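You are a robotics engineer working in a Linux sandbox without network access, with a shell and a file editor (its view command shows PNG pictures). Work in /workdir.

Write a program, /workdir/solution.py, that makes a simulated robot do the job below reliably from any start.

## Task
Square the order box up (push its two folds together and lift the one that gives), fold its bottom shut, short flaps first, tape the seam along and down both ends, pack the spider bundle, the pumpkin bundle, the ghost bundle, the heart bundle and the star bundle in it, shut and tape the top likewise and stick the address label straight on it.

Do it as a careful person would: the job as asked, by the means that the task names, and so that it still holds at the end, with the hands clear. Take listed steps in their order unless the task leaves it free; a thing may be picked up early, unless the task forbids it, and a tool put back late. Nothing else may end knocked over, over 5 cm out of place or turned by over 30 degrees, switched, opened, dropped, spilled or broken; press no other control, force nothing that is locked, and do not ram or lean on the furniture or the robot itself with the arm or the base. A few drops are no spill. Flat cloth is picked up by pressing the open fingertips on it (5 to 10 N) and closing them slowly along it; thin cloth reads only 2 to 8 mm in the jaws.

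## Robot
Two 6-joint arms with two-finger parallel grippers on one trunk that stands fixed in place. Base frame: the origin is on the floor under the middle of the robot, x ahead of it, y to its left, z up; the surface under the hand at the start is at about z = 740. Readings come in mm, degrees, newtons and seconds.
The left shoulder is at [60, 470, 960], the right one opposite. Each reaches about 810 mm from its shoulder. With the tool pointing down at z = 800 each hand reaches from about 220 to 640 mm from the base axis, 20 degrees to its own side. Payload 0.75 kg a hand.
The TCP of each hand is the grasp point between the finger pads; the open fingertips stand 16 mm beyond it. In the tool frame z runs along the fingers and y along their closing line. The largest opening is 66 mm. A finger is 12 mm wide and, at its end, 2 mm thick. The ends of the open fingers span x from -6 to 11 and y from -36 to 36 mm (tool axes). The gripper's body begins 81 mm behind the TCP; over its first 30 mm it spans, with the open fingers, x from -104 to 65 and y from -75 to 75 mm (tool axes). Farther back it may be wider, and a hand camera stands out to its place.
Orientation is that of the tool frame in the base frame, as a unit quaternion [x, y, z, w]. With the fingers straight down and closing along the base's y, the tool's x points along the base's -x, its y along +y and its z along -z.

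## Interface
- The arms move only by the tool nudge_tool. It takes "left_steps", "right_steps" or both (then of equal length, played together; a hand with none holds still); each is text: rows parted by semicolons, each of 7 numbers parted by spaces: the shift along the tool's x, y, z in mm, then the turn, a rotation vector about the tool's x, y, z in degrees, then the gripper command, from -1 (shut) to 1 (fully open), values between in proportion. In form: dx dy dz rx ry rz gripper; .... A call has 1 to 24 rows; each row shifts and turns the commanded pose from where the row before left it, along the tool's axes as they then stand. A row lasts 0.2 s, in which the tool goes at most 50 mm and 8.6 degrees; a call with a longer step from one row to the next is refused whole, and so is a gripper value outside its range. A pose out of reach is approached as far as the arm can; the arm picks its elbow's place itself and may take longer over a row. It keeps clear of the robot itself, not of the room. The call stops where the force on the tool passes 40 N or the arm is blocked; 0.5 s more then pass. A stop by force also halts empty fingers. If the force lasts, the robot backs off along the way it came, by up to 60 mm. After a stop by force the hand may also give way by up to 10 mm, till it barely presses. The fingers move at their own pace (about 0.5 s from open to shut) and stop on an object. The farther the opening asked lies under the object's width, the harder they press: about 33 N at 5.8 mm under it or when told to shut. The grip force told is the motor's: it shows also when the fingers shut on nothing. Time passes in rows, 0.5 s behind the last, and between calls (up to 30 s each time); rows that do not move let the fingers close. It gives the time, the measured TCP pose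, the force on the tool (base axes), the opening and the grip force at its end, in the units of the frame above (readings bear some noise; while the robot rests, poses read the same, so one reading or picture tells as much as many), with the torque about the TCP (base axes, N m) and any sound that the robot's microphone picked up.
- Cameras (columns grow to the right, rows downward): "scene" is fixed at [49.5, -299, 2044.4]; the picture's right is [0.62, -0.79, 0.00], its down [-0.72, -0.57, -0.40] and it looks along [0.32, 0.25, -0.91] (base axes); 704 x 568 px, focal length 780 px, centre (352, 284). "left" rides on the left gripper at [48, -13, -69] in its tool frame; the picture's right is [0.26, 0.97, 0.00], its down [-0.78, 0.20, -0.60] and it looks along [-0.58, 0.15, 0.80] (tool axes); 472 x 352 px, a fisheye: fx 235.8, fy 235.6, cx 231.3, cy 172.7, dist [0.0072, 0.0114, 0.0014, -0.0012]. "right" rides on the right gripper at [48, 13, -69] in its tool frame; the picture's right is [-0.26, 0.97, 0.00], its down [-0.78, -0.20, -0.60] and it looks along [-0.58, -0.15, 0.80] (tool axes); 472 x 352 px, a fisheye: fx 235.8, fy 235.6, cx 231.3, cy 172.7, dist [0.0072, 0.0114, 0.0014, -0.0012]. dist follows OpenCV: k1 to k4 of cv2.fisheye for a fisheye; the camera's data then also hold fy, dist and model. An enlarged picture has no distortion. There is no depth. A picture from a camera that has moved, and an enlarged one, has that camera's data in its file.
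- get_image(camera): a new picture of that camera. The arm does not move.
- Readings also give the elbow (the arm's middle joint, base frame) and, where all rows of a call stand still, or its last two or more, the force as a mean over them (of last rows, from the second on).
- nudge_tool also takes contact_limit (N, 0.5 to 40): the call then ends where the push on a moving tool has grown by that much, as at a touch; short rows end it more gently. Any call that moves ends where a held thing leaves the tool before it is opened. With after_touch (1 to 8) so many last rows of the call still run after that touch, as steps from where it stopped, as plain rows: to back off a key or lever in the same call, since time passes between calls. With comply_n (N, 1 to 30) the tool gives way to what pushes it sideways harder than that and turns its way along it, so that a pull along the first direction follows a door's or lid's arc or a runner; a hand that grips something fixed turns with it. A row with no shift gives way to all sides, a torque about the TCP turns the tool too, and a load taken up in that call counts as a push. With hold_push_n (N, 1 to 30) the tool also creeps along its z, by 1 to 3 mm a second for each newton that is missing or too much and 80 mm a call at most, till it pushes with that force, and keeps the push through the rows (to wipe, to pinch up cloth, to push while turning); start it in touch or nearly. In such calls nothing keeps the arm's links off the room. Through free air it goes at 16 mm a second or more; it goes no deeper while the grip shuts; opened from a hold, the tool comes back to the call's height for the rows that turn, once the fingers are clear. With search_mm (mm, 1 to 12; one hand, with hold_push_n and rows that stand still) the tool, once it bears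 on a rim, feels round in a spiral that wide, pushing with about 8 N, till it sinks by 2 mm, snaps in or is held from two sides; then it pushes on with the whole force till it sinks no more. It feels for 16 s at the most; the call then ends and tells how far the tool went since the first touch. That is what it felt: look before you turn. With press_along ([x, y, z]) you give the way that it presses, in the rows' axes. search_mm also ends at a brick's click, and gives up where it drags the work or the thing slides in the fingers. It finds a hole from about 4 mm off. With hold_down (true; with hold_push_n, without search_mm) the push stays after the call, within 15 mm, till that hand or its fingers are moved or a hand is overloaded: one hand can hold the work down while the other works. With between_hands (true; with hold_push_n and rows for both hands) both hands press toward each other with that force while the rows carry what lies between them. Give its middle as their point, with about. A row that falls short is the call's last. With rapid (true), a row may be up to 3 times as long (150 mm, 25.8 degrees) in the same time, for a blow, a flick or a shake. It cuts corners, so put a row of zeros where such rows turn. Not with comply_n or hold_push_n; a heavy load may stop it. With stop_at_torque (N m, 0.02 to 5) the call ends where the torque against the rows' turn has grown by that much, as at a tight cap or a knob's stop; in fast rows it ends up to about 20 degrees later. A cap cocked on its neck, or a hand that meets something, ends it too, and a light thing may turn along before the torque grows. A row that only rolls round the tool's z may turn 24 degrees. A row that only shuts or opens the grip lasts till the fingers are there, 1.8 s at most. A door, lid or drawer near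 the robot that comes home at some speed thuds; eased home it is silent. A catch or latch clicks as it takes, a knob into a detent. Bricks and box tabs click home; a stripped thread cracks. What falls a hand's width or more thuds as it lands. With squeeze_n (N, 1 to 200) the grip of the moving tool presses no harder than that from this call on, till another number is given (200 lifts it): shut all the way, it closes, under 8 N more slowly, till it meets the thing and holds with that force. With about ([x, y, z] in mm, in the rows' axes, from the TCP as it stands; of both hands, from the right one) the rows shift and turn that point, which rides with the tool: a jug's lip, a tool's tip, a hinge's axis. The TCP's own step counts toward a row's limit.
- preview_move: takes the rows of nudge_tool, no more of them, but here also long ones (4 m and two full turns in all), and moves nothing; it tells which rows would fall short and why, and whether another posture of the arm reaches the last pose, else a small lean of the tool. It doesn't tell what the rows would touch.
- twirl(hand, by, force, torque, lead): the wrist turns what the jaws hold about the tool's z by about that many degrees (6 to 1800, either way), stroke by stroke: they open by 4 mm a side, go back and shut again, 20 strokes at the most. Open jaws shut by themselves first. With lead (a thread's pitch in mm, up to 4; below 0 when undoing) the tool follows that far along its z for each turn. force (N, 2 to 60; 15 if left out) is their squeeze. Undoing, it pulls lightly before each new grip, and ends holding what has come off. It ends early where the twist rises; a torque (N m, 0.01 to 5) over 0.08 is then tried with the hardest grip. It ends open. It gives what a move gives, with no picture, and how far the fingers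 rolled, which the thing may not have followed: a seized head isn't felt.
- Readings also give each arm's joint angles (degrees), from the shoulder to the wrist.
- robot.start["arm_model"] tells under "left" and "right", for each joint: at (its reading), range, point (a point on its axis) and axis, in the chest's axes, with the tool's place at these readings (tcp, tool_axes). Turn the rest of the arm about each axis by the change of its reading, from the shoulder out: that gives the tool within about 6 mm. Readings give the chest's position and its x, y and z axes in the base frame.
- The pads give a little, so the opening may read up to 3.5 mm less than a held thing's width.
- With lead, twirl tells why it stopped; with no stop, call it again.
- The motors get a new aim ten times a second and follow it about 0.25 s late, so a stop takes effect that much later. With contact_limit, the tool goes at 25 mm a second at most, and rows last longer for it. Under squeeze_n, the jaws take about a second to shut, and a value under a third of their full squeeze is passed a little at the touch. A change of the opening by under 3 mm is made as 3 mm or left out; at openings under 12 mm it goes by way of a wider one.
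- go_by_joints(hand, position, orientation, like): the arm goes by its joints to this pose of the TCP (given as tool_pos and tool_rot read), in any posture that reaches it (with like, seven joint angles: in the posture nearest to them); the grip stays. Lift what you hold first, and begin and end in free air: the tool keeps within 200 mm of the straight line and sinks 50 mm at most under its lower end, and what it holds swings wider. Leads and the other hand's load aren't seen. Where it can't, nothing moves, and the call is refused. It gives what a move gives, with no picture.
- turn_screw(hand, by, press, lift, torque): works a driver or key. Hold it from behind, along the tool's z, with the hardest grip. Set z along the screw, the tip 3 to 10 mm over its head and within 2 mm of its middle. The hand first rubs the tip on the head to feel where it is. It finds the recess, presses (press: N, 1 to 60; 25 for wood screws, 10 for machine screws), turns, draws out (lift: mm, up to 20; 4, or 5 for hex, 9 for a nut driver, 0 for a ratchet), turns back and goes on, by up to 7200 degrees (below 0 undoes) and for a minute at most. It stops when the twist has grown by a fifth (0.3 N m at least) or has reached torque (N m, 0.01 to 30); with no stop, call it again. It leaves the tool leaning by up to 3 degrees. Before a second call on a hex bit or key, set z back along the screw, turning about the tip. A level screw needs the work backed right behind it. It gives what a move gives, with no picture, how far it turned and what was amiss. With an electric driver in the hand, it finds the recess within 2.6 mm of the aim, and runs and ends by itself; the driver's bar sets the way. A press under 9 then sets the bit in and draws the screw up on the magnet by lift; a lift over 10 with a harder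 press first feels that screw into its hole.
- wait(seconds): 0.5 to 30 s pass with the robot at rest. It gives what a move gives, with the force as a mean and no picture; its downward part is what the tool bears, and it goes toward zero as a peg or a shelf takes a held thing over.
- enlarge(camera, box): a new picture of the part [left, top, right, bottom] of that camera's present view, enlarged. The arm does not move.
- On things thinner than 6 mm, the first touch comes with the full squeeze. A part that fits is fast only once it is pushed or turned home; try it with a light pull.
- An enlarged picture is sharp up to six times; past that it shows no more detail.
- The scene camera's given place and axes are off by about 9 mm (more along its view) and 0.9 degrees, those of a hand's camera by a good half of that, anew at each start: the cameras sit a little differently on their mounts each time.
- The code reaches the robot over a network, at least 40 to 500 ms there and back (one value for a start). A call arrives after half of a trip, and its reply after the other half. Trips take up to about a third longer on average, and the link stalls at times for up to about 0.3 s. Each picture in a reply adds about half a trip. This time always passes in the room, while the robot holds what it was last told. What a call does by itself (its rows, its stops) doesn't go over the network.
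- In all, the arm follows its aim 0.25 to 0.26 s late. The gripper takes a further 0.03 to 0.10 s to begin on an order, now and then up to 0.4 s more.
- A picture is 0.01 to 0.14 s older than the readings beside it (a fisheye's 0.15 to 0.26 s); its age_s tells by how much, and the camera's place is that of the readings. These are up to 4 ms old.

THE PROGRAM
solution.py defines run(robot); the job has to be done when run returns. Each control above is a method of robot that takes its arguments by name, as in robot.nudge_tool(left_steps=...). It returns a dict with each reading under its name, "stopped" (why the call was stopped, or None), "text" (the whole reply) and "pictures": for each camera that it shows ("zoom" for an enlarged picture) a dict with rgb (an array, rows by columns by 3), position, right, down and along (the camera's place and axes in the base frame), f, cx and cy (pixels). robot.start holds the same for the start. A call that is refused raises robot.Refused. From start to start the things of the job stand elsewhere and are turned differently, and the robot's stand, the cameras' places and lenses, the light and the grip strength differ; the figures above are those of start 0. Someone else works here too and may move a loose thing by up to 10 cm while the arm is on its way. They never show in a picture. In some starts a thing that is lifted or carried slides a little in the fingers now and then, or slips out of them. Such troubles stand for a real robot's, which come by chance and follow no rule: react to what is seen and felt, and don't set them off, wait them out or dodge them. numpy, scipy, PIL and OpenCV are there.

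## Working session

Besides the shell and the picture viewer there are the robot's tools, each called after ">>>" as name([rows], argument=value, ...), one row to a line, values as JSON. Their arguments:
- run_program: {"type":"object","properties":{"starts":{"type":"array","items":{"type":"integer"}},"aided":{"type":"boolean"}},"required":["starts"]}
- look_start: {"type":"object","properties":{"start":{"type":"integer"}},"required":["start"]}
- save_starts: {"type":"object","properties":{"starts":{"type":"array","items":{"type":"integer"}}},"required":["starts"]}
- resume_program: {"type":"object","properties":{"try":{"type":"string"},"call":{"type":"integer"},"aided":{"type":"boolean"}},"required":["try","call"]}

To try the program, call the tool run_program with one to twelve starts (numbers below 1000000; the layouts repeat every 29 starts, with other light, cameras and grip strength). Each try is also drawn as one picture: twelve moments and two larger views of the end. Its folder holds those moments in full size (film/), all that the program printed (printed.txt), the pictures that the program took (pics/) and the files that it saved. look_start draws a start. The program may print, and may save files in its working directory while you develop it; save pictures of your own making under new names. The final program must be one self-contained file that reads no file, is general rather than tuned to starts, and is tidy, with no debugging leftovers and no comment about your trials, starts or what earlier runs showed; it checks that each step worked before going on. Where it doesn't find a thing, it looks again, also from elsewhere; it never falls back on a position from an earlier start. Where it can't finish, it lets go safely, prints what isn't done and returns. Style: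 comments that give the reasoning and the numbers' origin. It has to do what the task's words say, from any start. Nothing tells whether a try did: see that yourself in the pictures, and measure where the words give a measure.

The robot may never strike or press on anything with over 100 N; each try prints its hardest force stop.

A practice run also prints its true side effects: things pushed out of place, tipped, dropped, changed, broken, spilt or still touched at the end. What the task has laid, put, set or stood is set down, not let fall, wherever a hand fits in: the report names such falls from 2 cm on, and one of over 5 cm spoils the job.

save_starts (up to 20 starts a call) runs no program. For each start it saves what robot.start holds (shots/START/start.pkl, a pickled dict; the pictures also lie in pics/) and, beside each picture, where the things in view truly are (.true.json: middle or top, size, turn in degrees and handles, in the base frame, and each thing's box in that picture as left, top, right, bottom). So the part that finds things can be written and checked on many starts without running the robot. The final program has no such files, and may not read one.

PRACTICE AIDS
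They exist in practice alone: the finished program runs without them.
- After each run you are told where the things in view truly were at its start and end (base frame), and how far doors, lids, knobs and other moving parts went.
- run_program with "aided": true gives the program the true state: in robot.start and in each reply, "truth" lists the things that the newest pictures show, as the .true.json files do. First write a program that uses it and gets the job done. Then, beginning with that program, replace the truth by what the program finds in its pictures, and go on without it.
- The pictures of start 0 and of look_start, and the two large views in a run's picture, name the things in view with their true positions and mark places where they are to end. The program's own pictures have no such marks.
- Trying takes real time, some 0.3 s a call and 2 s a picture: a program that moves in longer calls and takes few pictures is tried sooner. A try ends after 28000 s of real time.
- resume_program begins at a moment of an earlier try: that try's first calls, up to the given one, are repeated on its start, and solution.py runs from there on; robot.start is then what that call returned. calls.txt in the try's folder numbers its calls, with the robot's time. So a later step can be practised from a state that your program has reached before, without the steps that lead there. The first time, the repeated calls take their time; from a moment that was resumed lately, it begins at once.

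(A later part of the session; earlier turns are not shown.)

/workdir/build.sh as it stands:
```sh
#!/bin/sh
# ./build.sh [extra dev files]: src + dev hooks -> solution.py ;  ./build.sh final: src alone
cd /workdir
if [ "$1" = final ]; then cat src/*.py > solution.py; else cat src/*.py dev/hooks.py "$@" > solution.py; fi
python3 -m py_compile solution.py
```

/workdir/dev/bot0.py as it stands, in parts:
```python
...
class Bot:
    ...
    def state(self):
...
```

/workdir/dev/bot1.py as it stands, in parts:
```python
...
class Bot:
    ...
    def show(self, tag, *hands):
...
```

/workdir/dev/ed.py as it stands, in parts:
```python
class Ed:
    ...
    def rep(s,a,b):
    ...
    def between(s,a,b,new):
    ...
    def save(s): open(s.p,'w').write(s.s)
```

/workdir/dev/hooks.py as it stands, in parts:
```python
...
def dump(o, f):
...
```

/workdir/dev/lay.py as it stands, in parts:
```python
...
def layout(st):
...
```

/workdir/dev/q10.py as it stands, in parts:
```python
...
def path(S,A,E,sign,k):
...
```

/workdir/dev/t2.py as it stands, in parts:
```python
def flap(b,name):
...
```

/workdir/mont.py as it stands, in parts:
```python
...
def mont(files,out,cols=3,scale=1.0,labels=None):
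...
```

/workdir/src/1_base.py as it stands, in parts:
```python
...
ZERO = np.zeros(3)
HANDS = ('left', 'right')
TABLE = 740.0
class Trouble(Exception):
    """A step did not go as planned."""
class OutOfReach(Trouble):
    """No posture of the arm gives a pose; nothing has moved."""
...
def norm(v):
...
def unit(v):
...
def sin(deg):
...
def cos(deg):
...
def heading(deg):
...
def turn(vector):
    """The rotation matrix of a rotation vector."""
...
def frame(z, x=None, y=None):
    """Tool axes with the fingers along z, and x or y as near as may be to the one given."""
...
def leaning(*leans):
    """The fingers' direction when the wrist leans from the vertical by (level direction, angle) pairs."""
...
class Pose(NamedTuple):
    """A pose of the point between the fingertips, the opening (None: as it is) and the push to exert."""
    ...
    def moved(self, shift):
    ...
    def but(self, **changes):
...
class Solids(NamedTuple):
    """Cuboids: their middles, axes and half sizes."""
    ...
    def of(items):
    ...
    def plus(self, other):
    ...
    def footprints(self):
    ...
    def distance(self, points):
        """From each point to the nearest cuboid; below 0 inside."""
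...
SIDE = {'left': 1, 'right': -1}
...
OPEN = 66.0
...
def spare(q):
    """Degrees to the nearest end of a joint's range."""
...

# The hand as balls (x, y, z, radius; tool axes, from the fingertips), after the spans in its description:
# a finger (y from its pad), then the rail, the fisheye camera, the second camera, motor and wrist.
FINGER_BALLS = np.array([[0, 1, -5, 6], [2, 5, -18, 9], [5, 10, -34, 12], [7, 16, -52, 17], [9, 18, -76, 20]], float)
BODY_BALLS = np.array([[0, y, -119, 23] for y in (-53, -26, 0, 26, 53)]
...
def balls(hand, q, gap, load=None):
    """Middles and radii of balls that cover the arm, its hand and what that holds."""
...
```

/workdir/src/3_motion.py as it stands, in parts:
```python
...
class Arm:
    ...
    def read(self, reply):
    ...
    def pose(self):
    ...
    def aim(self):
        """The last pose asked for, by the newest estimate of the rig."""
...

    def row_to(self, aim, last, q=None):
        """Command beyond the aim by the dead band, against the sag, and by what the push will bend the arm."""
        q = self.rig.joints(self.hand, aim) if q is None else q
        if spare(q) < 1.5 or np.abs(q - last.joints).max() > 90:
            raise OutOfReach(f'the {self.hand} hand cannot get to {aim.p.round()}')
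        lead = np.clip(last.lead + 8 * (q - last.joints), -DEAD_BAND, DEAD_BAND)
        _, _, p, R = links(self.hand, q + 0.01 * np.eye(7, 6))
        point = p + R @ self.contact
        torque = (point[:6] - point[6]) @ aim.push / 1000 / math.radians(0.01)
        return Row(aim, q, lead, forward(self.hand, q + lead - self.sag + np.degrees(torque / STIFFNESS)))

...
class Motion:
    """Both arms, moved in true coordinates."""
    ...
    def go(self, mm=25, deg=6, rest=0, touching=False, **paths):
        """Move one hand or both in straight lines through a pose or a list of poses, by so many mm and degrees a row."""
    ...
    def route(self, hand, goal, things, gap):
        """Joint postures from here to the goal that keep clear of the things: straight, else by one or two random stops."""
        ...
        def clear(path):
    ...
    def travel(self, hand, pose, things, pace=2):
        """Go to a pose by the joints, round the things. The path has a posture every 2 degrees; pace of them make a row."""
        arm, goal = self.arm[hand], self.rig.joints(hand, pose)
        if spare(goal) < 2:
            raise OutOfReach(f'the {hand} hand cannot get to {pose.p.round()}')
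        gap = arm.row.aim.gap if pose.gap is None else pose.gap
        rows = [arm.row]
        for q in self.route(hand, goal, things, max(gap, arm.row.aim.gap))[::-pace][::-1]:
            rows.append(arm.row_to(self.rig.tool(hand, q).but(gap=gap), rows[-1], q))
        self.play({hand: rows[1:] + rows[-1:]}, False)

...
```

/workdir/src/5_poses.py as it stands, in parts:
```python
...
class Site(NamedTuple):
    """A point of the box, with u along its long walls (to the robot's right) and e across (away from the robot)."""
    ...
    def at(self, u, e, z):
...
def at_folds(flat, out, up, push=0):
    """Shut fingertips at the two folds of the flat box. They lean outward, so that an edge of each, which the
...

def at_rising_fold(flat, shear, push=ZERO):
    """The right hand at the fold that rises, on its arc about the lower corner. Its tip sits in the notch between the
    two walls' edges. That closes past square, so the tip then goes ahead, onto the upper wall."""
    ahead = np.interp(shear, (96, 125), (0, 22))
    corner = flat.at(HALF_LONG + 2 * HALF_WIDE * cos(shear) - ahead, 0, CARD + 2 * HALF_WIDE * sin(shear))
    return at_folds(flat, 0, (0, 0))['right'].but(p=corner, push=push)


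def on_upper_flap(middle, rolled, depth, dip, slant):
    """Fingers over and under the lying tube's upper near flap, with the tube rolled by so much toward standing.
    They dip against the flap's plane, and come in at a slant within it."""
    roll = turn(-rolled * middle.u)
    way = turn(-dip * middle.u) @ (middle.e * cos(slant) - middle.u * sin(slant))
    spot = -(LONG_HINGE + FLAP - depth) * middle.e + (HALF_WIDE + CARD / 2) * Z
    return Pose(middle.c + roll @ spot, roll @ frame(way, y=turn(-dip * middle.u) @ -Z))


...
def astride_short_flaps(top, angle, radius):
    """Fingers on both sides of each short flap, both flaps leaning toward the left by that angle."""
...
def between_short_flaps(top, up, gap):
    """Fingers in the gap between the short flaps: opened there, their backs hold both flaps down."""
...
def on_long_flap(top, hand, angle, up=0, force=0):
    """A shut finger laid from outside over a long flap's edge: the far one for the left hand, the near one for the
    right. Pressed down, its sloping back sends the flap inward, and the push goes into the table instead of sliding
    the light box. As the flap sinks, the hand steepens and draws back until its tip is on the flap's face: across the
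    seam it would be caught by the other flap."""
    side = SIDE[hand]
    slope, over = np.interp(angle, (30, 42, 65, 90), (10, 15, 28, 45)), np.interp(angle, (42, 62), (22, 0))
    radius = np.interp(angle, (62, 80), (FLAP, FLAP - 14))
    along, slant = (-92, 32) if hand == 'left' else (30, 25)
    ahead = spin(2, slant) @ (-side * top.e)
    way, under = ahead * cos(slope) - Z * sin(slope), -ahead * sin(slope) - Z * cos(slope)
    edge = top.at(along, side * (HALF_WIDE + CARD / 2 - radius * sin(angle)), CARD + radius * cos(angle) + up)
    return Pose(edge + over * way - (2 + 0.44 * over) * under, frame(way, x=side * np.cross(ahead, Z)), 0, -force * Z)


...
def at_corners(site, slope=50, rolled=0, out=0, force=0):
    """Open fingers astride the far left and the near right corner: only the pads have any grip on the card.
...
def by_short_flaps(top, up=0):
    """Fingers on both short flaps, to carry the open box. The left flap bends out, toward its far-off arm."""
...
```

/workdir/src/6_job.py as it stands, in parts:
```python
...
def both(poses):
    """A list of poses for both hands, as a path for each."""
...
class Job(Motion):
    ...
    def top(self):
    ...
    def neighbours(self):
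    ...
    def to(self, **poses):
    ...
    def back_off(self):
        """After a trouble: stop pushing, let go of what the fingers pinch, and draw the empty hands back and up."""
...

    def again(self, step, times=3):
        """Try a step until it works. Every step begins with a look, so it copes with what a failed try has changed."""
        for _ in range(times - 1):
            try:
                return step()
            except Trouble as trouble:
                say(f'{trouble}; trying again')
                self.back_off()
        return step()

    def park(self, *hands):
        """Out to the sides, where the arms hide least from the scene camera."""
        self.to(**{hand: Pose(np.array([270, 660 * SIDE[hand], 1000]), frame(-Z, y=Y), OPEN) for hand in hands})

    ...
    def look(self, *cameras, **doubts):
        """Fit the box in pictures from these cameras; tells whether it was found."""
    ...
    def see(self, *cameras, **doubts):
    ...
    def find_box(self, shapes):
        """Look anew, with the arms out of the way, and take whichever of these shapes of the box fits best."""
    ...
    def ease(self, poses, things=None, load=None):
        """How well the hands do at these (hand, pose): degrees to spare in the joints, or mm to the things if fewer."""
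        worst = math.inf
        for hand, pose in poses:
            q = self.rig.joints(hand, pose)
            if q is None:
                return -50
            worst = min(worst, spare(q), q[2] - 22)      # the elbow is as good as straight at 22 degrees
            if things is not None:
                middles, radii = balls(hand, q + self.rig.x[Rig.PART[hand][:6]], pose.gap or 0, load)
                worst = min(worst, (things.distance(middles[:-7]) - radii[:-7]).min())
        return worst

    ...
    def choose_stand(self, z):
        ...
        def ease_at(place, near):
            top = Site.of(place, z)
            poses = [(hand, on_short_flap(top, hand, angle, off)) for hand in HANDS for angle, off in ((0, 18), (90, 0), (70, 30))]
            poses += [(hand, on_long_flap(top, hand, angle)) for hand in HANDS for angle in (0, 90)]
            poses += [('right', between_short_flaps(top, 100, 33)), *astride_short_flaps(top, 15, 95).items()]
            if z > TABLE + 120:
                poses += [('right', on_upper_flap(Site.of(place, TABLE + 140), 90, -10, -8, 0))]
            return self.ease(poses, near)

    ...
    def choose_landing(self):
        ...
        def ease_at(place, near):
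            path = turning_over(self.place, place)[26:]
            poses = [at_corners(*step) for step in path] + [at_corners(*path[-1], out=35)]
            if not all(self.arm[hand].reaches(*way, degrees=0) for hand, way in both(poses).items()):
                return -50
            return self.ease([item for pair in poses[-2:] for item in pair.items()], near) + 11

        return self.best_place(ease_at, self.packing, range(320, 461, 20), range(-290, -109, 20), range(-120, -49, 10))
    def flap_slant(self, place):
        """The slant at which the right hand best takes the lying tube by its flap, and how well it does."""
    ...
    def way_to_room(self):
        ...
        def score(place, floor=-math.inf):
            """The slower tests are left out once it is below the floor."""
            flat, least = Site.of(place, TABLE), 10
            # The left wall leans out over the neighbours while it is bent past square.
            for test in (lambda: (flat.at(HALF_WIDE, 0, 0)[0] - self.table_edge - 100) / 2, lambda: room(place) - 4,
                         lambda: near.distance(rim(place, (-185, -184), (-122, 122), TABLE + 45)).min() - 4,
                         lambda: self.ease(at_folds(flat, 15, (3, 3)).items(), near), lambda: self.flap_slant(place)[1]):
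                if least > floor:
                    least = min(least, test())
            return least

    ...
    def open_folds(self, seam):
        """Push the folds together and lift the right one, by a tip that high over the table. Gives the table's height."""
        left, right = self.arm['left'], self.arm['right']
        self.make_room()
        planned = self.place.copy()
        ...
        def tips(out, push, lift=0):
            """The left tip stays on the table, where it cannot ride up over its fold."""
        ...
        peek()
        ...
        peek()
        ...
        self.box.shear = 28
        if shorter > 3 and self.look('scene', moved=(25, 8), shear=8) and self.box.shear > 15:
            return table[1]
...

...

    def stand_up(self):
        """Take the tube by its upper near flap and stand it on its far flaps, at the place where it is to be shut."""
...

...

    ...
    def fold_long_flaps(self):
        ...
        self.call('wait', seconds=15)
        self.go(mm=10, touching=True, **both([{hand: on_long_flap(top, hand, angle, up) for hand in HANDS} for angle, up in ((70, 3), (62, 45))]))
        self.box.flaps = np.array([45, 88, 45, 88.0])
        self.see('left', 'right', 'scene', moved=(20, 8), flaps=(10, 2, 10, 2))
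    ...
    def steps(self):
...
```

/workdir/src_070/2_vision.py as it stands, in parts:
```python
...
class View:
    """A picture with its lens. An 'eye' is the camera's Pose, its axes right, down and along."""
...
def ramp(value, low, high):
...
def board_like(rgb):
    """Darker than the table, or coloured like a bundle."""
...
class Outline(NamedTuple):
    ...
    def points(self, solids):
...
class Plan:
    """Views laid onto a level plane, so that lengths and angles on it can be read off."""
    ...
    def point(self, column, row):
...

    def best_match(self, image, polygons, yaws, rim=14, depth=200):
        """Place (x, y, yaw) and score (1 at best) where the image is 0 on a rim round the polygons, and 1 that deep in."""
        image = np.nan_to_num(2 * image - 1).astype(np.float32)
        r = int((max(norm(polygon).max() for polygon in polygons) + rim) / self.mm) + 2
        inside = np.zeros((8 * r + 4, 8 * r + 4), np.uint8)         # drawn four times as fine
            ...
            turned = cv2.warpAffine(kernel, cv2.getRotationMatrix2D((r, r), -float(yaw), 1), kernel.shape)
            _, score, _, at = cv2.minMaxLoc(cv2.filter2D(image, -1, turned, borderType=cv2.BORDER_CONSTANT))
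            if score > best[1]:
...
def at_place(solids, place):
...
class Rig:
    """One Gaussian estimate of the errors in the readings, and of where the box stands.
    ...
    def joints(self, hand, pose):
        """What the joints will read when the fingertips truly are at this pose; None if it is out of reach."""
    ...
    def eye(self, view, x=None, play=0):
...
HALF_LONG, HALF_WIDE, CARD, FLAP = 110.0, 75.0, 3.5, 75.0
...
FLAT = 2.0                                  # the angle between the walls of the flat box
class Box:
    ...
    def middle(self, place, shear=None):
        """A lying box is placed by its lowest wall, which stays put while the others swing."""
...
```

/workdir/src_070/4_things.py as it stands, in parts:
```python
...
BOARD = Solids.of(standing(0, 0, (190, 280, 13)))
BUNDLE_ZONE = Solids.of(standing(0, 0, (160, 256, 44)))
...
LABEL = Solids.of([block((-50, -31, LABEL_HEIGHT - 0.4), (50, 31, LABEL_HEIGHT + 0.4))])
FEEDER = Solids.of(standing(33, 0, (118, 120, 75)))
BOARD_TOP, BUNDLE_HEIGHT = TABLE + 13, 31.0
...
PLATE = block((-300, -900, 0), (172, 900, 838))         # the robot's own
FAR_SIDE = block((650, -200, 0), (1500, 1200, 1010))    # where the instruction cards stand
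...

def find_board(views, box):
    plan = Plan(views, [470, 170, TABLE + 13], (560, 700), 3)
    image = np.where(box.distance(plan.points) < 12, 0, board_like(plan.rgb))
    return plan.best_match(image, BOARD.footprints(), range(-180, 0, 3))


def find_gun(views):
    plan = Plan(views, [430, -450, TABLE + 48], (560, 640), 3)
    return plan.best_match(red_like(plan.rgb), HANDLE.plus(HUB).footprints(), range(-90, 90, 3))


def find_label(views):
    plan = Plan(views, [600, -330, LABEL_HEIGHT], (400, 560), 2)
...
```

```bash
cd /workdir; cat > dev/c1.py <<'E'
exec(open('/workdir/dev/lay.py').read())
for st in range(29):
    j=layout(st); print(st, 'edge',j.table_edge,'board',j.board,'box',j.place,'gun',j.gun,'label',j.label)
E
python3 dev/c1.py; python3 - <<'E'
import sys; sys.path.insert(0,'/workdir')
from mont import mont
import glob
fs=[]
for s in (38,31,37):
    fs+= [sorted(glob.glob(f'/workdir/runs/073_start{s}/pics/*_scene.png'))[1], sorted(glob.glob(f'/workdir/runs/073_start{s}/pics/*_left.png'))[5]]
mont(fs,'/workdir/v/a.png',4,0.6)
E
```

```text
0 edge 232.5 board [468.5 225.9 -96. ] box [451. -36. -78.] gun [ 332.5 -434.1    0. ] label [ 652. -268.    0.]
1 edge 298.5 board [561.9 211.3  92. ] box [499. -18. -96.] gun [ 398.5 -448.7    0. ] label [ 665. -248.  -13.]
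2 edge 247.5 board [359.2 232.9   8. ] box [ 448.  -90. -102.] gun [ 347.5 -427.1    0. ] label [ 649. -312.    4.]
3 edge 241.5 board [454.4 188.3 -95. ] box [ 445.  -96. -108.] gun [ 341.5 -471.7    0. ] label [ 624. -300.   -3.]
4 edge 259.5 board [445. 195. -90.] box [ 487.  -99. -111.] gun [ 359.5 -465.     0. ] label [ 647. -310.   30.]
5 edge 208.5 board [394.1 204.3 -92. ] box [ 385.  -60. -117.] gun [ 308.5 -455.7    0. ] label [ 570. -317.   34.]
6 edge 262.5 board [454.  189.3 -89. ] box [ 454.  -42. -105.] gun [ 362.5 -470.7    0. ] label [ 608. -302.    3.]
7 edge 232.5 board [509.9  63.2 -98. ] box [ 457. -189. -111.] gun [ 332.5 -596.8    0. ] label [ 623. -391.    1.]
8 edge 226.5 board [439.   93.7 -91. ] box [ 430. -216. -120.] gun [ 326.5 -566.3    0. ] label [ 639. -380.    2.]
9 edge 247.5 board [ 346.3  152.  -179. ] box [ 550. -153. -159.] gun [ 347.5 -508.     0. ] label [ 632. -390.    0.]
10 edge 250.5 board [412. 163.  90.] box [ 421.  -87. -102.] gun [ 350.5 -497.     0. ] label [ 601. -364.   -1.]
11 edge 220.5 board [395. 295. -90.] box [424.   6. -90.] gun [ 320.5 -365.     0. ] label [ 571. -184.   -6.]
12 edge 253.5 board [442.2 180.  104. ] box [ 481. -108.  -96.] gun [ 353.5 -480.     0. ] label [ 610. -295.   -6.]
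13 edge 295.5 board [512.  238.7 -91. ] box [496.  -9. -90.] gun [ 395.5 -421.3    0. ] label [ 655. -239.  -13.]
14 edge 301.5 board [497.  188.3 -89. ] box [490. -63. -96.] gun [ 401.5 -471.7    0. ] label [ 665. -283.    0.]
15 edge 247.5 board [451.2 254.6 -94. ] box [ 490.    0. -111.] gun [ 347.5 -405.4    0. ] label [ 639. -268.    3.]
16 edge 235.5 board [531.6 173.4 103. ] box [433. -78. -81.] gun [ 335.5 -486.6    0. ] label [ 629. -278.   -1.]
17 edge 220.5 board [371.9 209.8 171. ] box [ 418. -117.  -87.] gun [ 320.5 -450.2    0. ] label [ 628. -270.   -3.]
18 edge 196.5 board [407. 210. -90.] box [ 424.  -93. -108.] gun [ 296.5 -450.     0. ] label [ 590. -318.    2.]
19 edge 241.5 board [449.7 240.6 -97. ] box [463.  -6. -90.] gun [ 341.5 -419.4    0. ] label [ 654. -234.  -23.]
20 edge 196.5 board [436.   98.7 -91. ] box [ 391. -171. -114.] gun [ 296.5 -561.3    0. ] label [ 579. -416.   22.]
21 edge 235.5 board [437.1 206.7 -88. ] box [469. -48. -69.] gun [ 335.5 -453.3    0. ] label [ 652. -331.    1.]
22 edge 247.5 board [412.6 263.3  95. ] box [ 511.   -6. -117.] gun [ 347.5 -396.7    0. ] label [ 614. -194.  -19.]
23 edge 238.5 board [356.9 259.5   6. ] box [ 448.  -72. -120.] gun [ 338.5 -400.5    0. ] label [ 612. -294.   -6.]
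24 edge 214.5 board [418.1 155.  -87. ] box [ 388. -117. -108.] gun [ 314.5 -505.     0. ] label [ 590. -340.   12.]
25 edge 211.5 board [386. 296. -90.] box [ 385.   48. -114.] gun [ 311.5 -364.     0. ] label [ 569. -200.  -10.]
26 edge 247.5 board [477.8 131.6 105. ] box [ 436. -138.  -96.] gun [ 347.5 -528.4    0. ] label [ 629. -368.   13.]
27 edge 301.5 board [463.1 244.7 -88. ] box [481.   3. -87.] gun [ 401.5 -415.3    0. ] label [ 703. -240.  -14.]
28 edge 247.5 board [456. 257. -90.] box [460.   9. -87.] gun [ 347.5 -403.     0. ] label [ 619. -249.   -6.]
```

View /workdir/v/a.png

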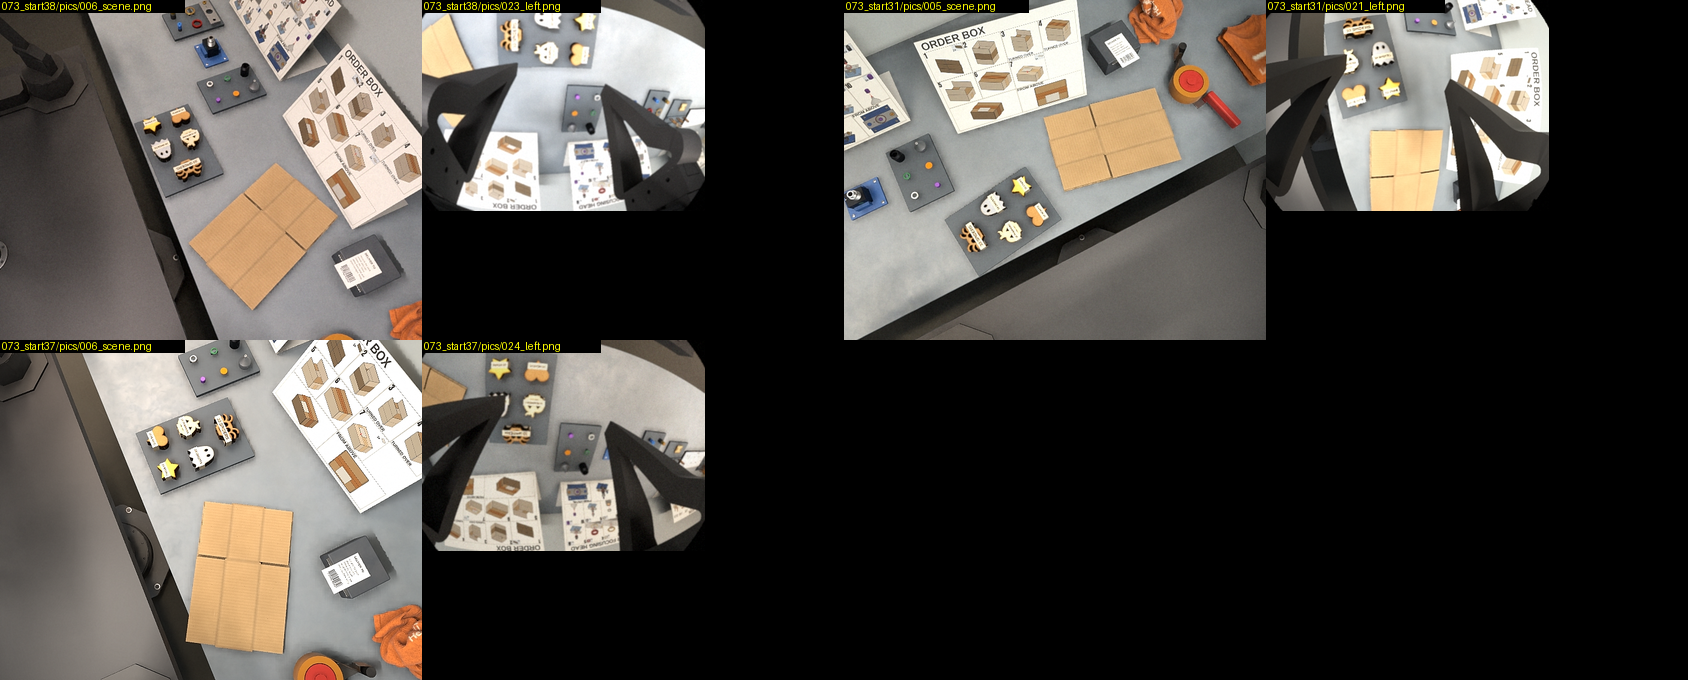

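```bash
cd /workdir; cat > dev/c2.py <<'E'
exec(open('/workdir/dev/lay.py').read())
from PIL import Image
def log(*a): pass
def load(f,cam):
    d=json.load(open(f[:-4]+'.json')); d['rgb']=np.array(Image.open(f).convert('RGB')); return View(cam,d)
def middle_of_bundles(views):
    plan = Plan(views, [440, 170, BOARD_TOP + BUNDLE_HEIGHT], (400, 700), 3)
    red = np.nan_to_num(plan.rgb[..., 0], nan=255)
    blobs = ramp(np.nan_to_num(plan.rgb[..., 0]) / (cv2.morphologyEx(red, cv2.MORPH_OPEN, np.ones((20, 20))) + 8), 1.3, 1.8)
    dens=cv2.GaussianBlur(blobs, (0, 0), 25, borderType=cv2.BORDER_CONSTANT)
    return plan, blobs, dens
ims=[]
for run in sorted(glob.glob('/workdir/runs/07[23]_*')):
    st=int(run.split('start')[1]); job=state(sorted(glob.glob(run+'/state_*'),key=lambda f:int(f.split('_')[-2]))[0])
    v=load(sorted(glob.glob(run+'/pics/*_scene.png'))[1],'scene'); v.eye=job.rig.eye(v)
    plan,blobs,dens=middle_of_bundles([v]); _,s,_,at=cv2.minMaxLoc(dens); L=layout(st%29)
    print(st,'%.2f'%s,plan.point(*at)[:2]-L.board[:2],job.board-L.board)
    ims+=[show(plan),(255*np.dstack([blobs,blobs,dens*4]).clip(0,1)).astype(np.uint8)]
write(ims,10)
E
python3 dev/c2.py
```

```text
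11 0.22 [-2.  5.] [2. 2. 0.]
20 0.26 [-10.    9.3] [-9.   0.3  1. ]
22 0.23 [-7.6 -2.3] [  -3.6   -2.3 -179. ]
26 0.26 [14.2  0.4] [   6.2    0.4 -180. ]
3 0.21 [1.6 0.7] [ 2.6 -2.3 -1. ]
7 0.56 [ -2.9 -27.2] [-7.9 -9.2 -1. ]
8 0.54 [-13.  -24.7] [-3.  -3.7  1. ]
9 0.25 [-4.3 16. ] [ 8.7  4.  -1. ]
29 0.42 [ 8.5 -6.9] [-2.5 -0.9  0. ]
31 0.23 [-17.2 -10.9] [   7.8    1.1 -185. ]
33 0.27 [-28.  -3.] [-12.  -3.   0.]
34 0.47 [13.9 29.7] [ 2.9 -0.3  2. ]
36 0.44 [  3.1 -12.2] [-4.9 -3.2 -1. ]
37 0.50 [ -1.  -21.7] [-6.  -3.7  1. ]
38 0.34 [-13.3  -5. ] [245.7 133.   89. ]
40 0.22 [-2.  2.] [-1.  2.  0.]
43 0.45 [  1.  -17.3] [  2.  -14.3  -1. ]
48 0.30 [-5.7 -3.6] [-10.7  -6.6   1. ]
53 0.28 [-16.1   7. ] [-6.1  1.   0. ]
54 0.25 [-5.  1.] [-1.  4.  0.]
```

View /workdir/v/a.png

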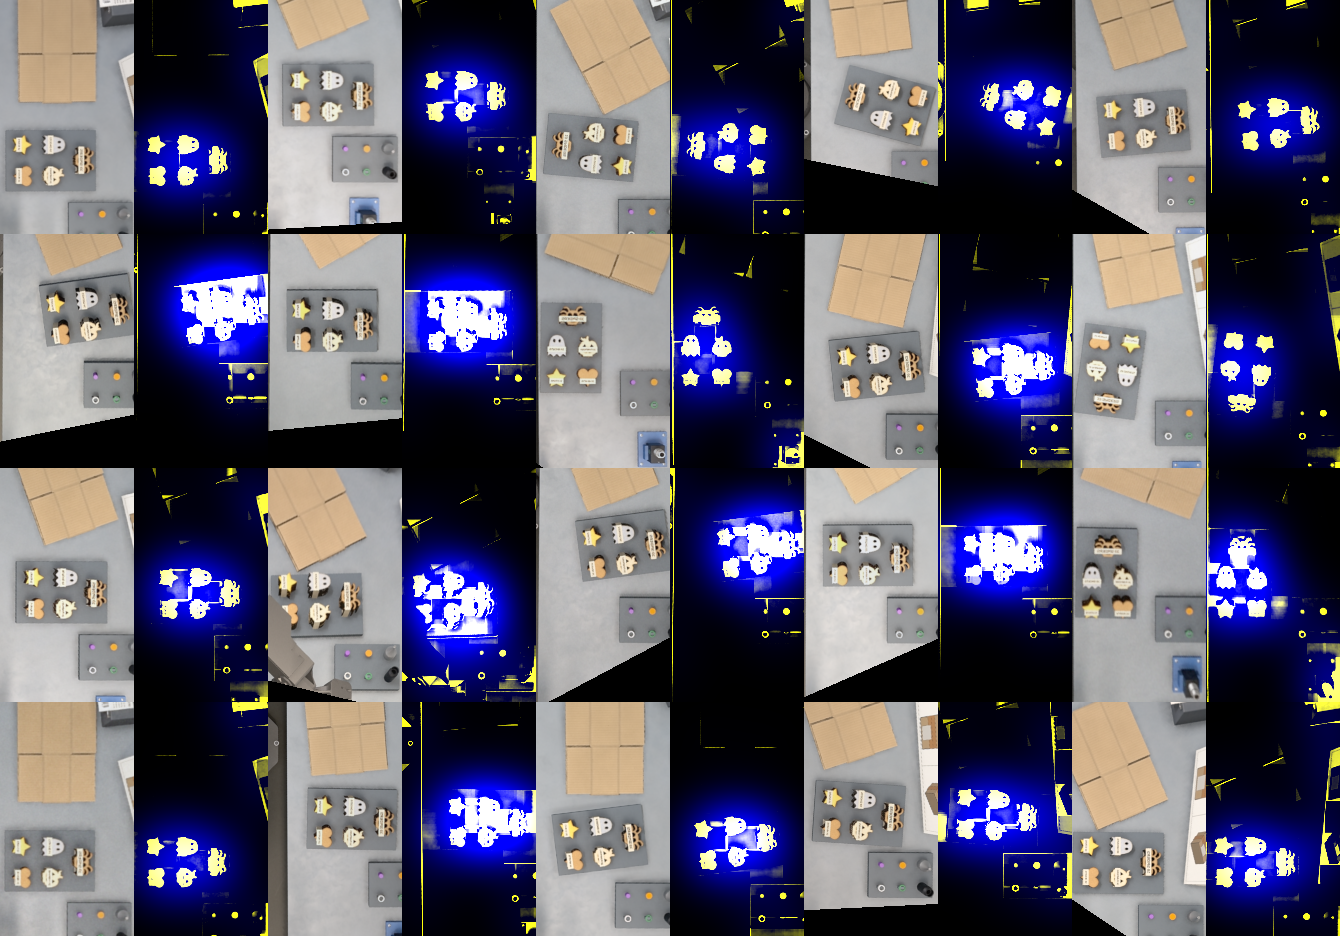

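```bash
cd /workdir; cp -r src src_073; cat dev/ed.py; python3 - <<'E'
exec(open('/workdir/dev/ed.py').read())
Ed('2_vision.py').rep('''    def best_match(self, image, polygons, yaws, rim=14, depth=200):
        """Place (x, y, yaw) and score (1 at best) where the image is 0 on a rim round the polygons, and 1 that deep in."""
        image = np.nan_to_num(2 * image - 1).astype(np.float32)
''','''    def best_match(self, image, polygons, yaws, rim=14, depth=200, within=math.inf):
        """Place (x, y, yaw) and score (1 at best) where the image is 0 on a rim round the polygons, and 1 that deep in.
        It is sought within so many mm of the plan's middle."""
        image = np.nan_to_num(2 * image - 1).astype(np.float32)
        allowed = (norm(self.points - self.points.mean((0, 1))) < within).astype(np.uint8)
''').rep("borderType=cv2.BORDER_CONSTANT))","borderType=cv2.BORDER_CONSTANT), allowed)").save()
Ed('4_things.py').between('def find_board','def find_gun','''def find_board(views, box):
    """Other boards look much the same, but only this one is crowded with bright things narrower than 60 mm."""
    plan = Plan(views[:1], [450, 170, BOARD_TOP + BUNDLE_HEIGHT], (420, 700), 3)
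    ground = cv2.morphologyEx(np.nan_to_num(plan.rgb[..., 0], nan=255), cv2.MORPH_OPEN, np.ones((20, 20)))
    bright = ramp(np.nan_to_num(plan.rgb[..., 0]) / (ground + 8), 1.3, 1.8)
    crowded = cv2.minMaxLoc(cv2.GaussianBlur(bright, (0, 0), 25, borderType=cv2.BORDER_CONSTANT))[3]
    plan = Plan(views, [*plan.point(*crowded)[:2], BOARD_TOP], (480, 480), 3)
    image = np.where(box.distance(plan.points) < 12, 0, board_like(plan.rgb))
    return plan.best_match(image, BOARD.footprints(), range(-180, 0, 3), within=55)


''').save()
Ed('3_motion.py').between('    def row_to','        lead = np.clip(last.lead','''    def posture(self, pose):
        """The joint readings for a pose. Where the arm falls a little short, the hand leans about its contact."""
        for deg in range(16):
            leaned = [pose.R @ turn(deg * heading(way)) for way in range(0, 360 if deg else 1, 20)]
            postures = [self.rig.joints(self.hand, Pose(pose.p + (pose.R - R) @ self.contact, R)) for R in leaned]
            q = max(postures, key=ease_of)
            if spare(q) > 2:
                if deg: lean_log(self.hand, deg, pose)
                return q
        raise OutOfReach(f'the {self.hand} hand cannot get to {pose.p.round()}')

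    def row_to(self, aim, last, q=None):
        """Command beyond the aim by the dead band, against the sag, and by what the push will bend the arm."""
        q = self.posture(aim) if q is None else q
        if np.abs(q - last.joints).max() > 90:
            raise OutOfReach(f'the {self.hand} hand cannot turn on to {aim.p.round()}')
''').rep('''        arm, goal = self.arm[hand], self.rig.joints(hand, pose)
        if spare(goal) < 2:
            raise OutOfReach(f'the {hand} hand cannot get to {pose.p.round()}')
''','''        arm = self.arm[hand]
''').rep("self.route(hand, goal, things, max","self.route(hand, arm.posture(pose), things, max").save()
Ed('1_base.py').rep('''

# The hand as balls''','''

def ease_of(q):
    """The same, but counting the elbow as straight at 22 degrees: from there on it gains the hand under 5 mm."""
    return -50 if q is None else min(spare(q), q[2] - 22)


# The hand as balls''').save()
Ed('5_poses.py').between('def at_rising_fold','def on_upper_flap','''def rising_hinge(flat, shear):
    return flat.at(HALF_LONG + 2 * HALF_WIDE * cos(shear), 0, CARD + 2 * HALF_WIDE * sin(shear))


def at_rising_fold(flat, shear):
    """The shut right fingertips at the fold that rises, on its arc about the lower corner."""
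    return at_folds(flat, 0, (0, 0))['right'].but(p=rising_hinge(flat, shear))


def astride_fold(flat, shear, push=ZERO, lean=30):
    """The open right fingers about that fold: one on the upper wall, the other against the right wall, first with its
    pad and, once the wall is steeper than the pad, with its tip. Neither can slip off or get caught in the crease."""
    down, steep = OPEN * sin(lean) - CARD, max(shear, 90 - lean)
    outer = rising_hinge(flat, shear) + (CARD - down * cos(steep)) / sin(steep) * flat.u - down * Z
    return Pose(outer - OPEN / 2 * (cos(lean) * flat.u - sin(lean) * Z), frame(leaning((flat.u, lean)), y=-flat.u), OPEN, push)


''').rep("else (30, 25)","else (-55, 25)").rep('''    seam it would be caught by the other flap."""''','''    seam it would be caught by the other flap. The hands face each other, or they would turn the box between them."""''').save()
e=Ed('6_job.py')
e.rep('''            if q is None:
                return -50
            worst = min(worst, spare(q), q[2] - 22)      # the elbow is as good as straight at 22 degrees
            if things is not None:''','''            worst = min(worst, ease_of(q))
            if q is not None and things is not None:''')
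e.rep('''            poses += [('right', between_short_flaps(top, 100, 33)), *astride_short_flaps(top, 15, 95).items()]
            if z > TABLE + 120:
                poses += [('right', on_upper_flap(Site.of(place, TABLE + 140), 90, -10, -8, 0))]
''','''            poses += [('right', between_short_flaps(top, 100, 33))]
            if self.box.lying:
                poses += [('right', on_upper_flap(Site.of(place, TABLE + 140), 90, -10, -8, 0)), *astride_short_flaps(top, 8, 88).items()]
            else:
                poses += by_short_flaps(top, 40).items()
''')
e.rep('''            return self.ease([item for pair in poses[-2:] for item in pair.items()], near) + 11
''','''            carrying = self.ease(by_short_flaps(Site.of(place, TABLE + 91), 30).items())
            return min(self.ease([item for pair in poses[-2:] for item in pair.items()], near) + 11, carrying + 4)
''')
e.rep('''lambda: self.ease(at_folds(flat, 15, (3, 3)).items(), near), lambda: self.flap_slant(place)[1]):''',
'''lambda: self.ease([*at_folds(flat, 15, (3, 3)).items(), ('right', astride_fold(flat, 135))], near),
                         lambda: self.flap_slant(place)[1]):''')
e.rep(''' by a tip that high over the table. Gives the table's height."""''',''' by a tip that high over the table."""''')
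e.between('''        if shorter > 3 and self.look(''','''    def stand_up(self):''','''        if shorter < 3 or not self.look('scene', moved=(25, 8), shear=8) or self.box.shear < 15:
            self.box.shear = FLAT
            self.go(mm=6, touching=True, **both([tips(0, 6, 4), tips(15, 0, 4)]))
            raise Trouble('the fold did not give')
        # The walls spring back by 50 degrees, so from 76 they stay far enough open for the fingers to get round the fold.
        flat, stop = Site.of(self.place, TABLE + table[1]), left.pose.but(push=5 * flat.u - 3 * Z)
        arc = [at_rising_fold(flat, shear) for shear in (*np.linspace(min(self.box.shear + 3, 70), 76, 7), *range(68, 19, -8))]
        self.go(mm=8, touching=True, left=[stop] * len(arc), right=[pose.but(push=4 * unit(stop.p - pose.p)) for pose in arc])
        self.go(mm=10, touching=True, left=stop.but(push=ZERO).moved(10 * (Z - flat.u)), right=arc[-1].moved(25 * flat.u))
        self.box.shear = 25
        self.go(left=left.aim.moved(80 * Z), right=right.aim.moved(70 * Z))

    def bend_walls(self):
        """Swing the walls up, with the left tip as a stop, and on past square to where they meet, 135 degrees."""
        flat = Site.of(self.place, TABLE)
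        self.to(left=at_folds(flat, 15, (90, 0))['left'], right=astride_fold(flat, self.box.shear).moved(35 * flat.u + 65 * Z))
        self.see('left', 'right', 'scene', moved=(15, 4), shear=6)
        if self.box.shear < 14:
            raise Trouble('the box has fallen shut')
        flat = Site.of(self.place, TABLE)
        stop = at_folds(flat, 0, (0, 0))['left'].but(push=4 * flat.u - 5 * Z)
        self.go(mm=15, left=at_folds(flat, 12, (12, 0))['left'], right=astride_fold(flat, self.box.shear).moved(30 * flat.u + 6 * Z))
        self.go(mm=5, touching=True, left=[stop.but(push=-5 * Z).moved(-12 * flat.u), stop],
                right=[astride_fold(flat, self.box.shear).moved(out * flat.u + 3 * Z) for out in (15, 0)])
        arc = [astride_fold(flat, shear, -3 * flat.u - down * Z) for shear, down in zip(np.linspace(self.box.shear, 76, 8), np.linspace(0, 4, 8))]
        self.go(mm=7, touching=True, left=[stop] * len(arc), right=arc)
        peek()
        # The stop has to make way for the left wall. From then on a push downward keeps the box from sliding.
        pinning = -14 * Z - 3 * flat.u
        self.go(mm=7, touching=True, left=stop, right=astride_fold(flat, 79, pinning))
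        self.go(mm=12, touching=True, left=[stop.but(push=ZERO).moved(out * flat.u + up * Z) for out, up in ((-12, 10), (-50, 65), (-120, 130))],
                right=[astride_fold(flat, shear, pinning) for shear in (82, 88, 96)])
        peek()
        self.park('left')
        self.go(mm=7, touching=True, right=[astride_fold(flat, shear, -down * Z - on * flat.u)
                                            for shear, down, on in ((105, 13, 2), (115, 10, 1), (125, 8, 0), (135, 8, 0))])
        peek()
        self.go(mm=8, touching=True, right=[astride_fold(flat, shear, -2 * Z) for shear in range(128, 79, -8)])
        self.go(right=[self.arm['right'].aim.but(push=ZERO).moved(out * flat.u + up * Z) for out, up in ((15, 15), (50, 90))])
        self.box.shear = 84
        self.see('scene', 'right', moved=(40, 10), shear=8)
        if self.box.shear < 70:
            raise Trouble('the box does not stay square')

    def square_up(self):
        seams = itertools.cycle((6.5, 5, 8, 4))

        def attempt():
            if self.box.shear < 14:
                self.open_folds(next(seams))
            self.bend_walls()

        self.again(attempt, [{'shear': shear} for shear in (FLAT, 25, 45, 65, 85)], times=8)

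''')
e.between('    def again(self','    def park(self','''    def again(self, step, shapes=(), times=3):
        """Try a step until it works. After a failure the box is sought anew, in the shapes that it may now have."""
        for _ in range(times - 1):
            try:
                return step()
            except Trouble as trouble:
                say(f'{trouble}; trying again')
                self.back_off()
                self.find_box(shapes or [{}])
        return step()

''')
e.rep('''        self.go(mm=10, touching=True, **both([{hand: on_long_flap(top, hand, angle, up) for hand in HANDS} for angle, up in ((70, 3), (62, 45))]))
''','''        self.go(mm=10, touching=True, **{hand: on_long_flap(top, hand, 90, 80).moved(35 * side * top.e) for hand, side in SIDE.items()})
''')
e.save()
E
cat >> dev/hooks.py <<'E'
def lean_log(hand, deg, pose):
    if deg > 3: log('  lean', hand, deg, pose.p.round())
E
cat > dev/mock.py <<'E'
"""kinematic dry run of the whole job on a layout: reach, leans, clearances"""
exec(open('/workdir/dev/lay.py').read())
import traceback
V=len(sys.argv)>1 and sys.argv[1]=='v'
def say(*a):
    if V: print(*a)
log=say
def peek(*a): pass
shot_=shot
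true_thing=true_roller=true_in_box=true_box=shot_bundle=lambda *a: ''
notes={}
def where():
    return [f.name for f in traceback.extract_stack() if f.filename.endswith('6_job.py') and f.name not in ('to','again','attempt','<lambda>','roll','park')][-1]
def lean_log(hand,deg,pose):
    if deg>2: k=(STEP,where(),hand[0],'lean'); notes[k]=max(notes.get(k,0),deg)
def play(self,paths,touching):
    near=self.neighbours(); w=where()
    for rows in zip(*paths.values()):
        for hand,row in zip(paths,rows): a=self.arm[hand]; a.row=row; a.q=row.joints.copy(); a.width=max(row.aim.gap,3)
        self.rows+=1
        for hand in paths:
            a=self.arm[hand]; m,r=a.balls(); o,ro=self.arm['left' if hand=='right' else 'right'].balls()
            d=(norm(m[:,None]-o)-ro-r[:,None]).min()
            if d<0: k=(STEP,w,'arms'); notes[k]=min(notes.get(k,0),round(d))
            if w in ('take_gun','put_gun_back','take_bundle','take_label'): n=Solids.of([PLATE,FAR_SIDE])
            else: n=near
            if a.load is not None and hand=='right' and len(a.load)>1: n=Solids.of([PLATE,FAR_SIDE]).plus(at_place(BOARD.plus(BUNDLE_ZONE),self.board)).plus(at_place(FEEDER.plus(LABEL),self.label)) if w not in ('take_gun','put_gun_back') else n
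            d=(n.distance(m[:-5])-r[:-5]).min()
            if d<-3: k=(STEP,w,hand[0],'near'); notes[k]=min(notes.get(k,0),round(d))
Motion.play=play
Motion.call=lambda self,name,**k: {}
Motion.view=lambda self,*a,**k: None
Motion.feel_down=lambda self,**p: self.go(**{h:q.moved(-2*Z) for h,q in p.items()})
Job.look=lambda self,*a,**k: True
Job.see_gun=lambda *a: True
refine=lambda views,solids,like,place: place
refine_label=lambda view,near,z: near
refine_bundle=lambda view,bundle,near,z: near
exec(open('/workdir/dev/mock_more.py').read())
for st in map(int,sys.argv[1+V:]):
    shot=shot_; job=layout(st%29); shot=lambda *a: None; notes.clear(); job.rows=0; t=time.time()
    G=json.load(open('/workdir/dev/guns.json'))
    if str(st%29) in G: job.gun=np.array(G[str(st%29)],float)
    job.true_bundles=job.bundles
    job.rig.x[:36]=np.random.default_rng(st).normal(size=36)*(2*Rig.ARM_SPREAD)*0.8
    STEP=0; job.park(*HANDS); out=''
    for STEP,(name,step) in list(enumerate(job.steps()))[1:]:
        try: step()
        except Trouble as e: out='FAILED %d %s %s %s'%(STEP,name,e,[f.name for f in traceback.extract_tb(e.__traceback__) if f.filename.endswith('6_job.py')][-2:]); break
    print(st,out,'rows',job.rows,'%.0fs'%(time.time()-t),' '.join('%s=%d'%('/'.join(map(str,k)),v) for k,v in notes.items()),flush=True)
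E
cat > dev/mock_more.py <<'E'
def _loc(self,bundles):
    self.park(*HANDS)
    for b in bundles: self.bundles[b]=self.true_bundles[b.name],BOARD_TOP+BUNDLE_HEIGHT
Job.locate_bundles=_loc
Job.tape_shows=lambda self: self.to(**at_corners(Site.of(self.place, self.top.c[2] + 25), out=50)) or True
_open=Job.open_folds
def _of(self,seam):
    try: _open(self,seam)
    except Trouble as e:
        if 'did not give' not in str(e): raise
        self.box.shear=25; self.go(**{h:self.arm[h].aim.moved(80*Z) for h in HANDS})
Job.open_folds=_of
Job.again=lambda self,step,*a,**k: step()
E
python3 - <<'E'
import json,glob,re
G={}
for f in glob.glob('/workdir/runs/07[23]_*/log.txt'):
    st=int(f.split('start')[1].split('/')[0]); m=re.search(r'gun \[([^\]]*)\] label',open(f).read())
    G[st%29]=[float(v) for v in m.group(1).split()]
json.dump(G,open('/workdir/dev/guns.json','w')); print(G)
E
time python3 dev/mock.py v 0 2>&1 | tail -40 | cut -c1-250
```

```text
class Ed:
    def __init__(s,p): s.p='/workdir/src/'+p; s.s=open(s.p).read()
    def rep(s,a,b):
        assert s.s.count(a)==1, (s.s.count(a), a); s.s=s.s.replace(a,b); return s
    def between(s,a,b,new):
        assert s.s.count(a)==1, (s.s.count(a), a); i=s.s.index(a); j=s.s.index(b,i); s.s=s.s[:i]+new+s.s[j:]; return s
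    def save(s): open(s.p,'w').write(s.s)
{11: [342.0, -347.0, 0.0], 14: [420.0, -458.0, -6.0], 9: [363.0, -572.0, -3.0], 8: [354.0, -629.0, 12.0], 5: [327.0, -521.0, 6.0], 0: [321.0, -407.0, 0.0], 19: [327.0, -398.0, 9.0], 25: [324.0, -398.0, 0.0], 2: [351.0, -497.0, 6.0], 26: [357.0, -536.0, -12.0], 24: [309.0, -560.0, 0.0], 4: [324.0, -503.0, 0.0], 22: [336.0, -395.0, 3.0], 7: [384.0, -584.0, 0.0], 20: [336.0, -581.0, -3.0], 3: [363.0, -491.0, 0.0]}
Traceback (most recent call last):
  File "/workdir/dev/mock.py", line 46, in <module>
    STEP=0; job.park(*HANDS); out=''
            ~~~~~~~~^^^^^^^^
  File "/workdir/src/6_job.py", line 81, in park
    self.to(**{hand: Pose(np.array([270, 660 * SIDE[hand], 1000]), frame(-Z, y=Y), OPEN) for hand in hands})
    ~~~~~~~^^^^^^^^^^^^^^^^^^^^^^^^^^^^^^^^^^^^^^^^^^^^^^^^^^^^^^^^^^^^^^^^^^^^^^^^^^^^^^^^^^^^^^^^^^^^^^^^^
  File "/workdir/src/6_job.py", line 56, in to
    self.travel(hand, pose, self.things())
    ~~~~~~~~~~~^^^^^^^^^^^^^^^^^^^^^^^^^^^
  File "/workdir/src/3_motion.py", line 226, in travel
    self.play({hand: rows[1:] + rows[-1:]}, False)
    ~~~~~~~~~^^^^^^^^^^^^^^^^^^^^^^^^^^^^^^^^^^^^^
  File "/workdir/dev/mock.py", line 17, in play
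    near=self.neighbours(); w=where()
                              ~~~~~^^
  File "/workdir/dev/mock.py", line 13, in where
    return [f.name for f in traceback.extract_stack() if f.filename.endswith('6_job.py') and f.name not in ('to','again','attempt','<lambda>','roll','park')][-1]
           ~~~~~~~~~~~~~~~~~~~~~~~~~~~~~~~~~~~~~~~~~~~~~~~~~~~~~~~~~~~~~~~~~~~~~~~~~~~~~~~~~~~~~~~~~~~~~~~~~~~~~~~~~~~~~~~~~~~~~~~~~~~~~~~~~~~~~~~~~~~~~~~~~~^^^^
IndexError: list index out of range
real	0m0.841s
user	0m0.949s
sys	0m0.082s
```

```bash
cd /workdir; sed -i "s/return \[f.name for f in traceback.extract_stack() if f.filename.endswith('6_job.py') and f.name not in ('to','again','attempt','<lambda>','roll','park')\]\[-1\]/return (['']+[f.name for f in traceback.extract_stack() if f.filename.endswith('6_job.py') and f.name not in ('to','again','attempt','<lambda>','roll','park')])[-1]/" dev/mock.py; export OMP_NUM_THREADS=1 OPENBLAS_NUM_THREADS=1; (python3 dev/mock.py 0 7 2>&1 | tail -20 | cut -c1-900) & (python3 dev/mock.py 14 25 2>&1 | tail -20| cut -c1-900); wait
```

```text
0  rows 3256 12s 12/tape_rest/arms=-3 32/tape_rest/arms=-3
7  rows 3230 15s 12/tape_rest/arms=-4 19/take_bundle/l/near=-9 32/tape_rest/arms=-5
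14  rows 3254 14s 12/tape_rest/arms=-2 15/put_gun_back/r/lean=3 19/take_bundle/l/near=-20 19/hand_over/l/near=-11 32/tape_rest/arms=-2 35/put_gun_back/r/lean=3
25  rows 3232 18s 32/tape_rest/arms=-1
```

```bash
cd /workdir; echo "DEV['stop']=6" > dev/s.py; ./build.sh dev/s.py; export OMP_NUM_THREADS=1 OPENBLAS_NUM_THREADS=1; mkdir -p mock; rm -rf mock/src; (nice python3 dev/mock.py $(seq 0 57) > mock/a.txt 2>&1 &)
```

```text
(no output)
```

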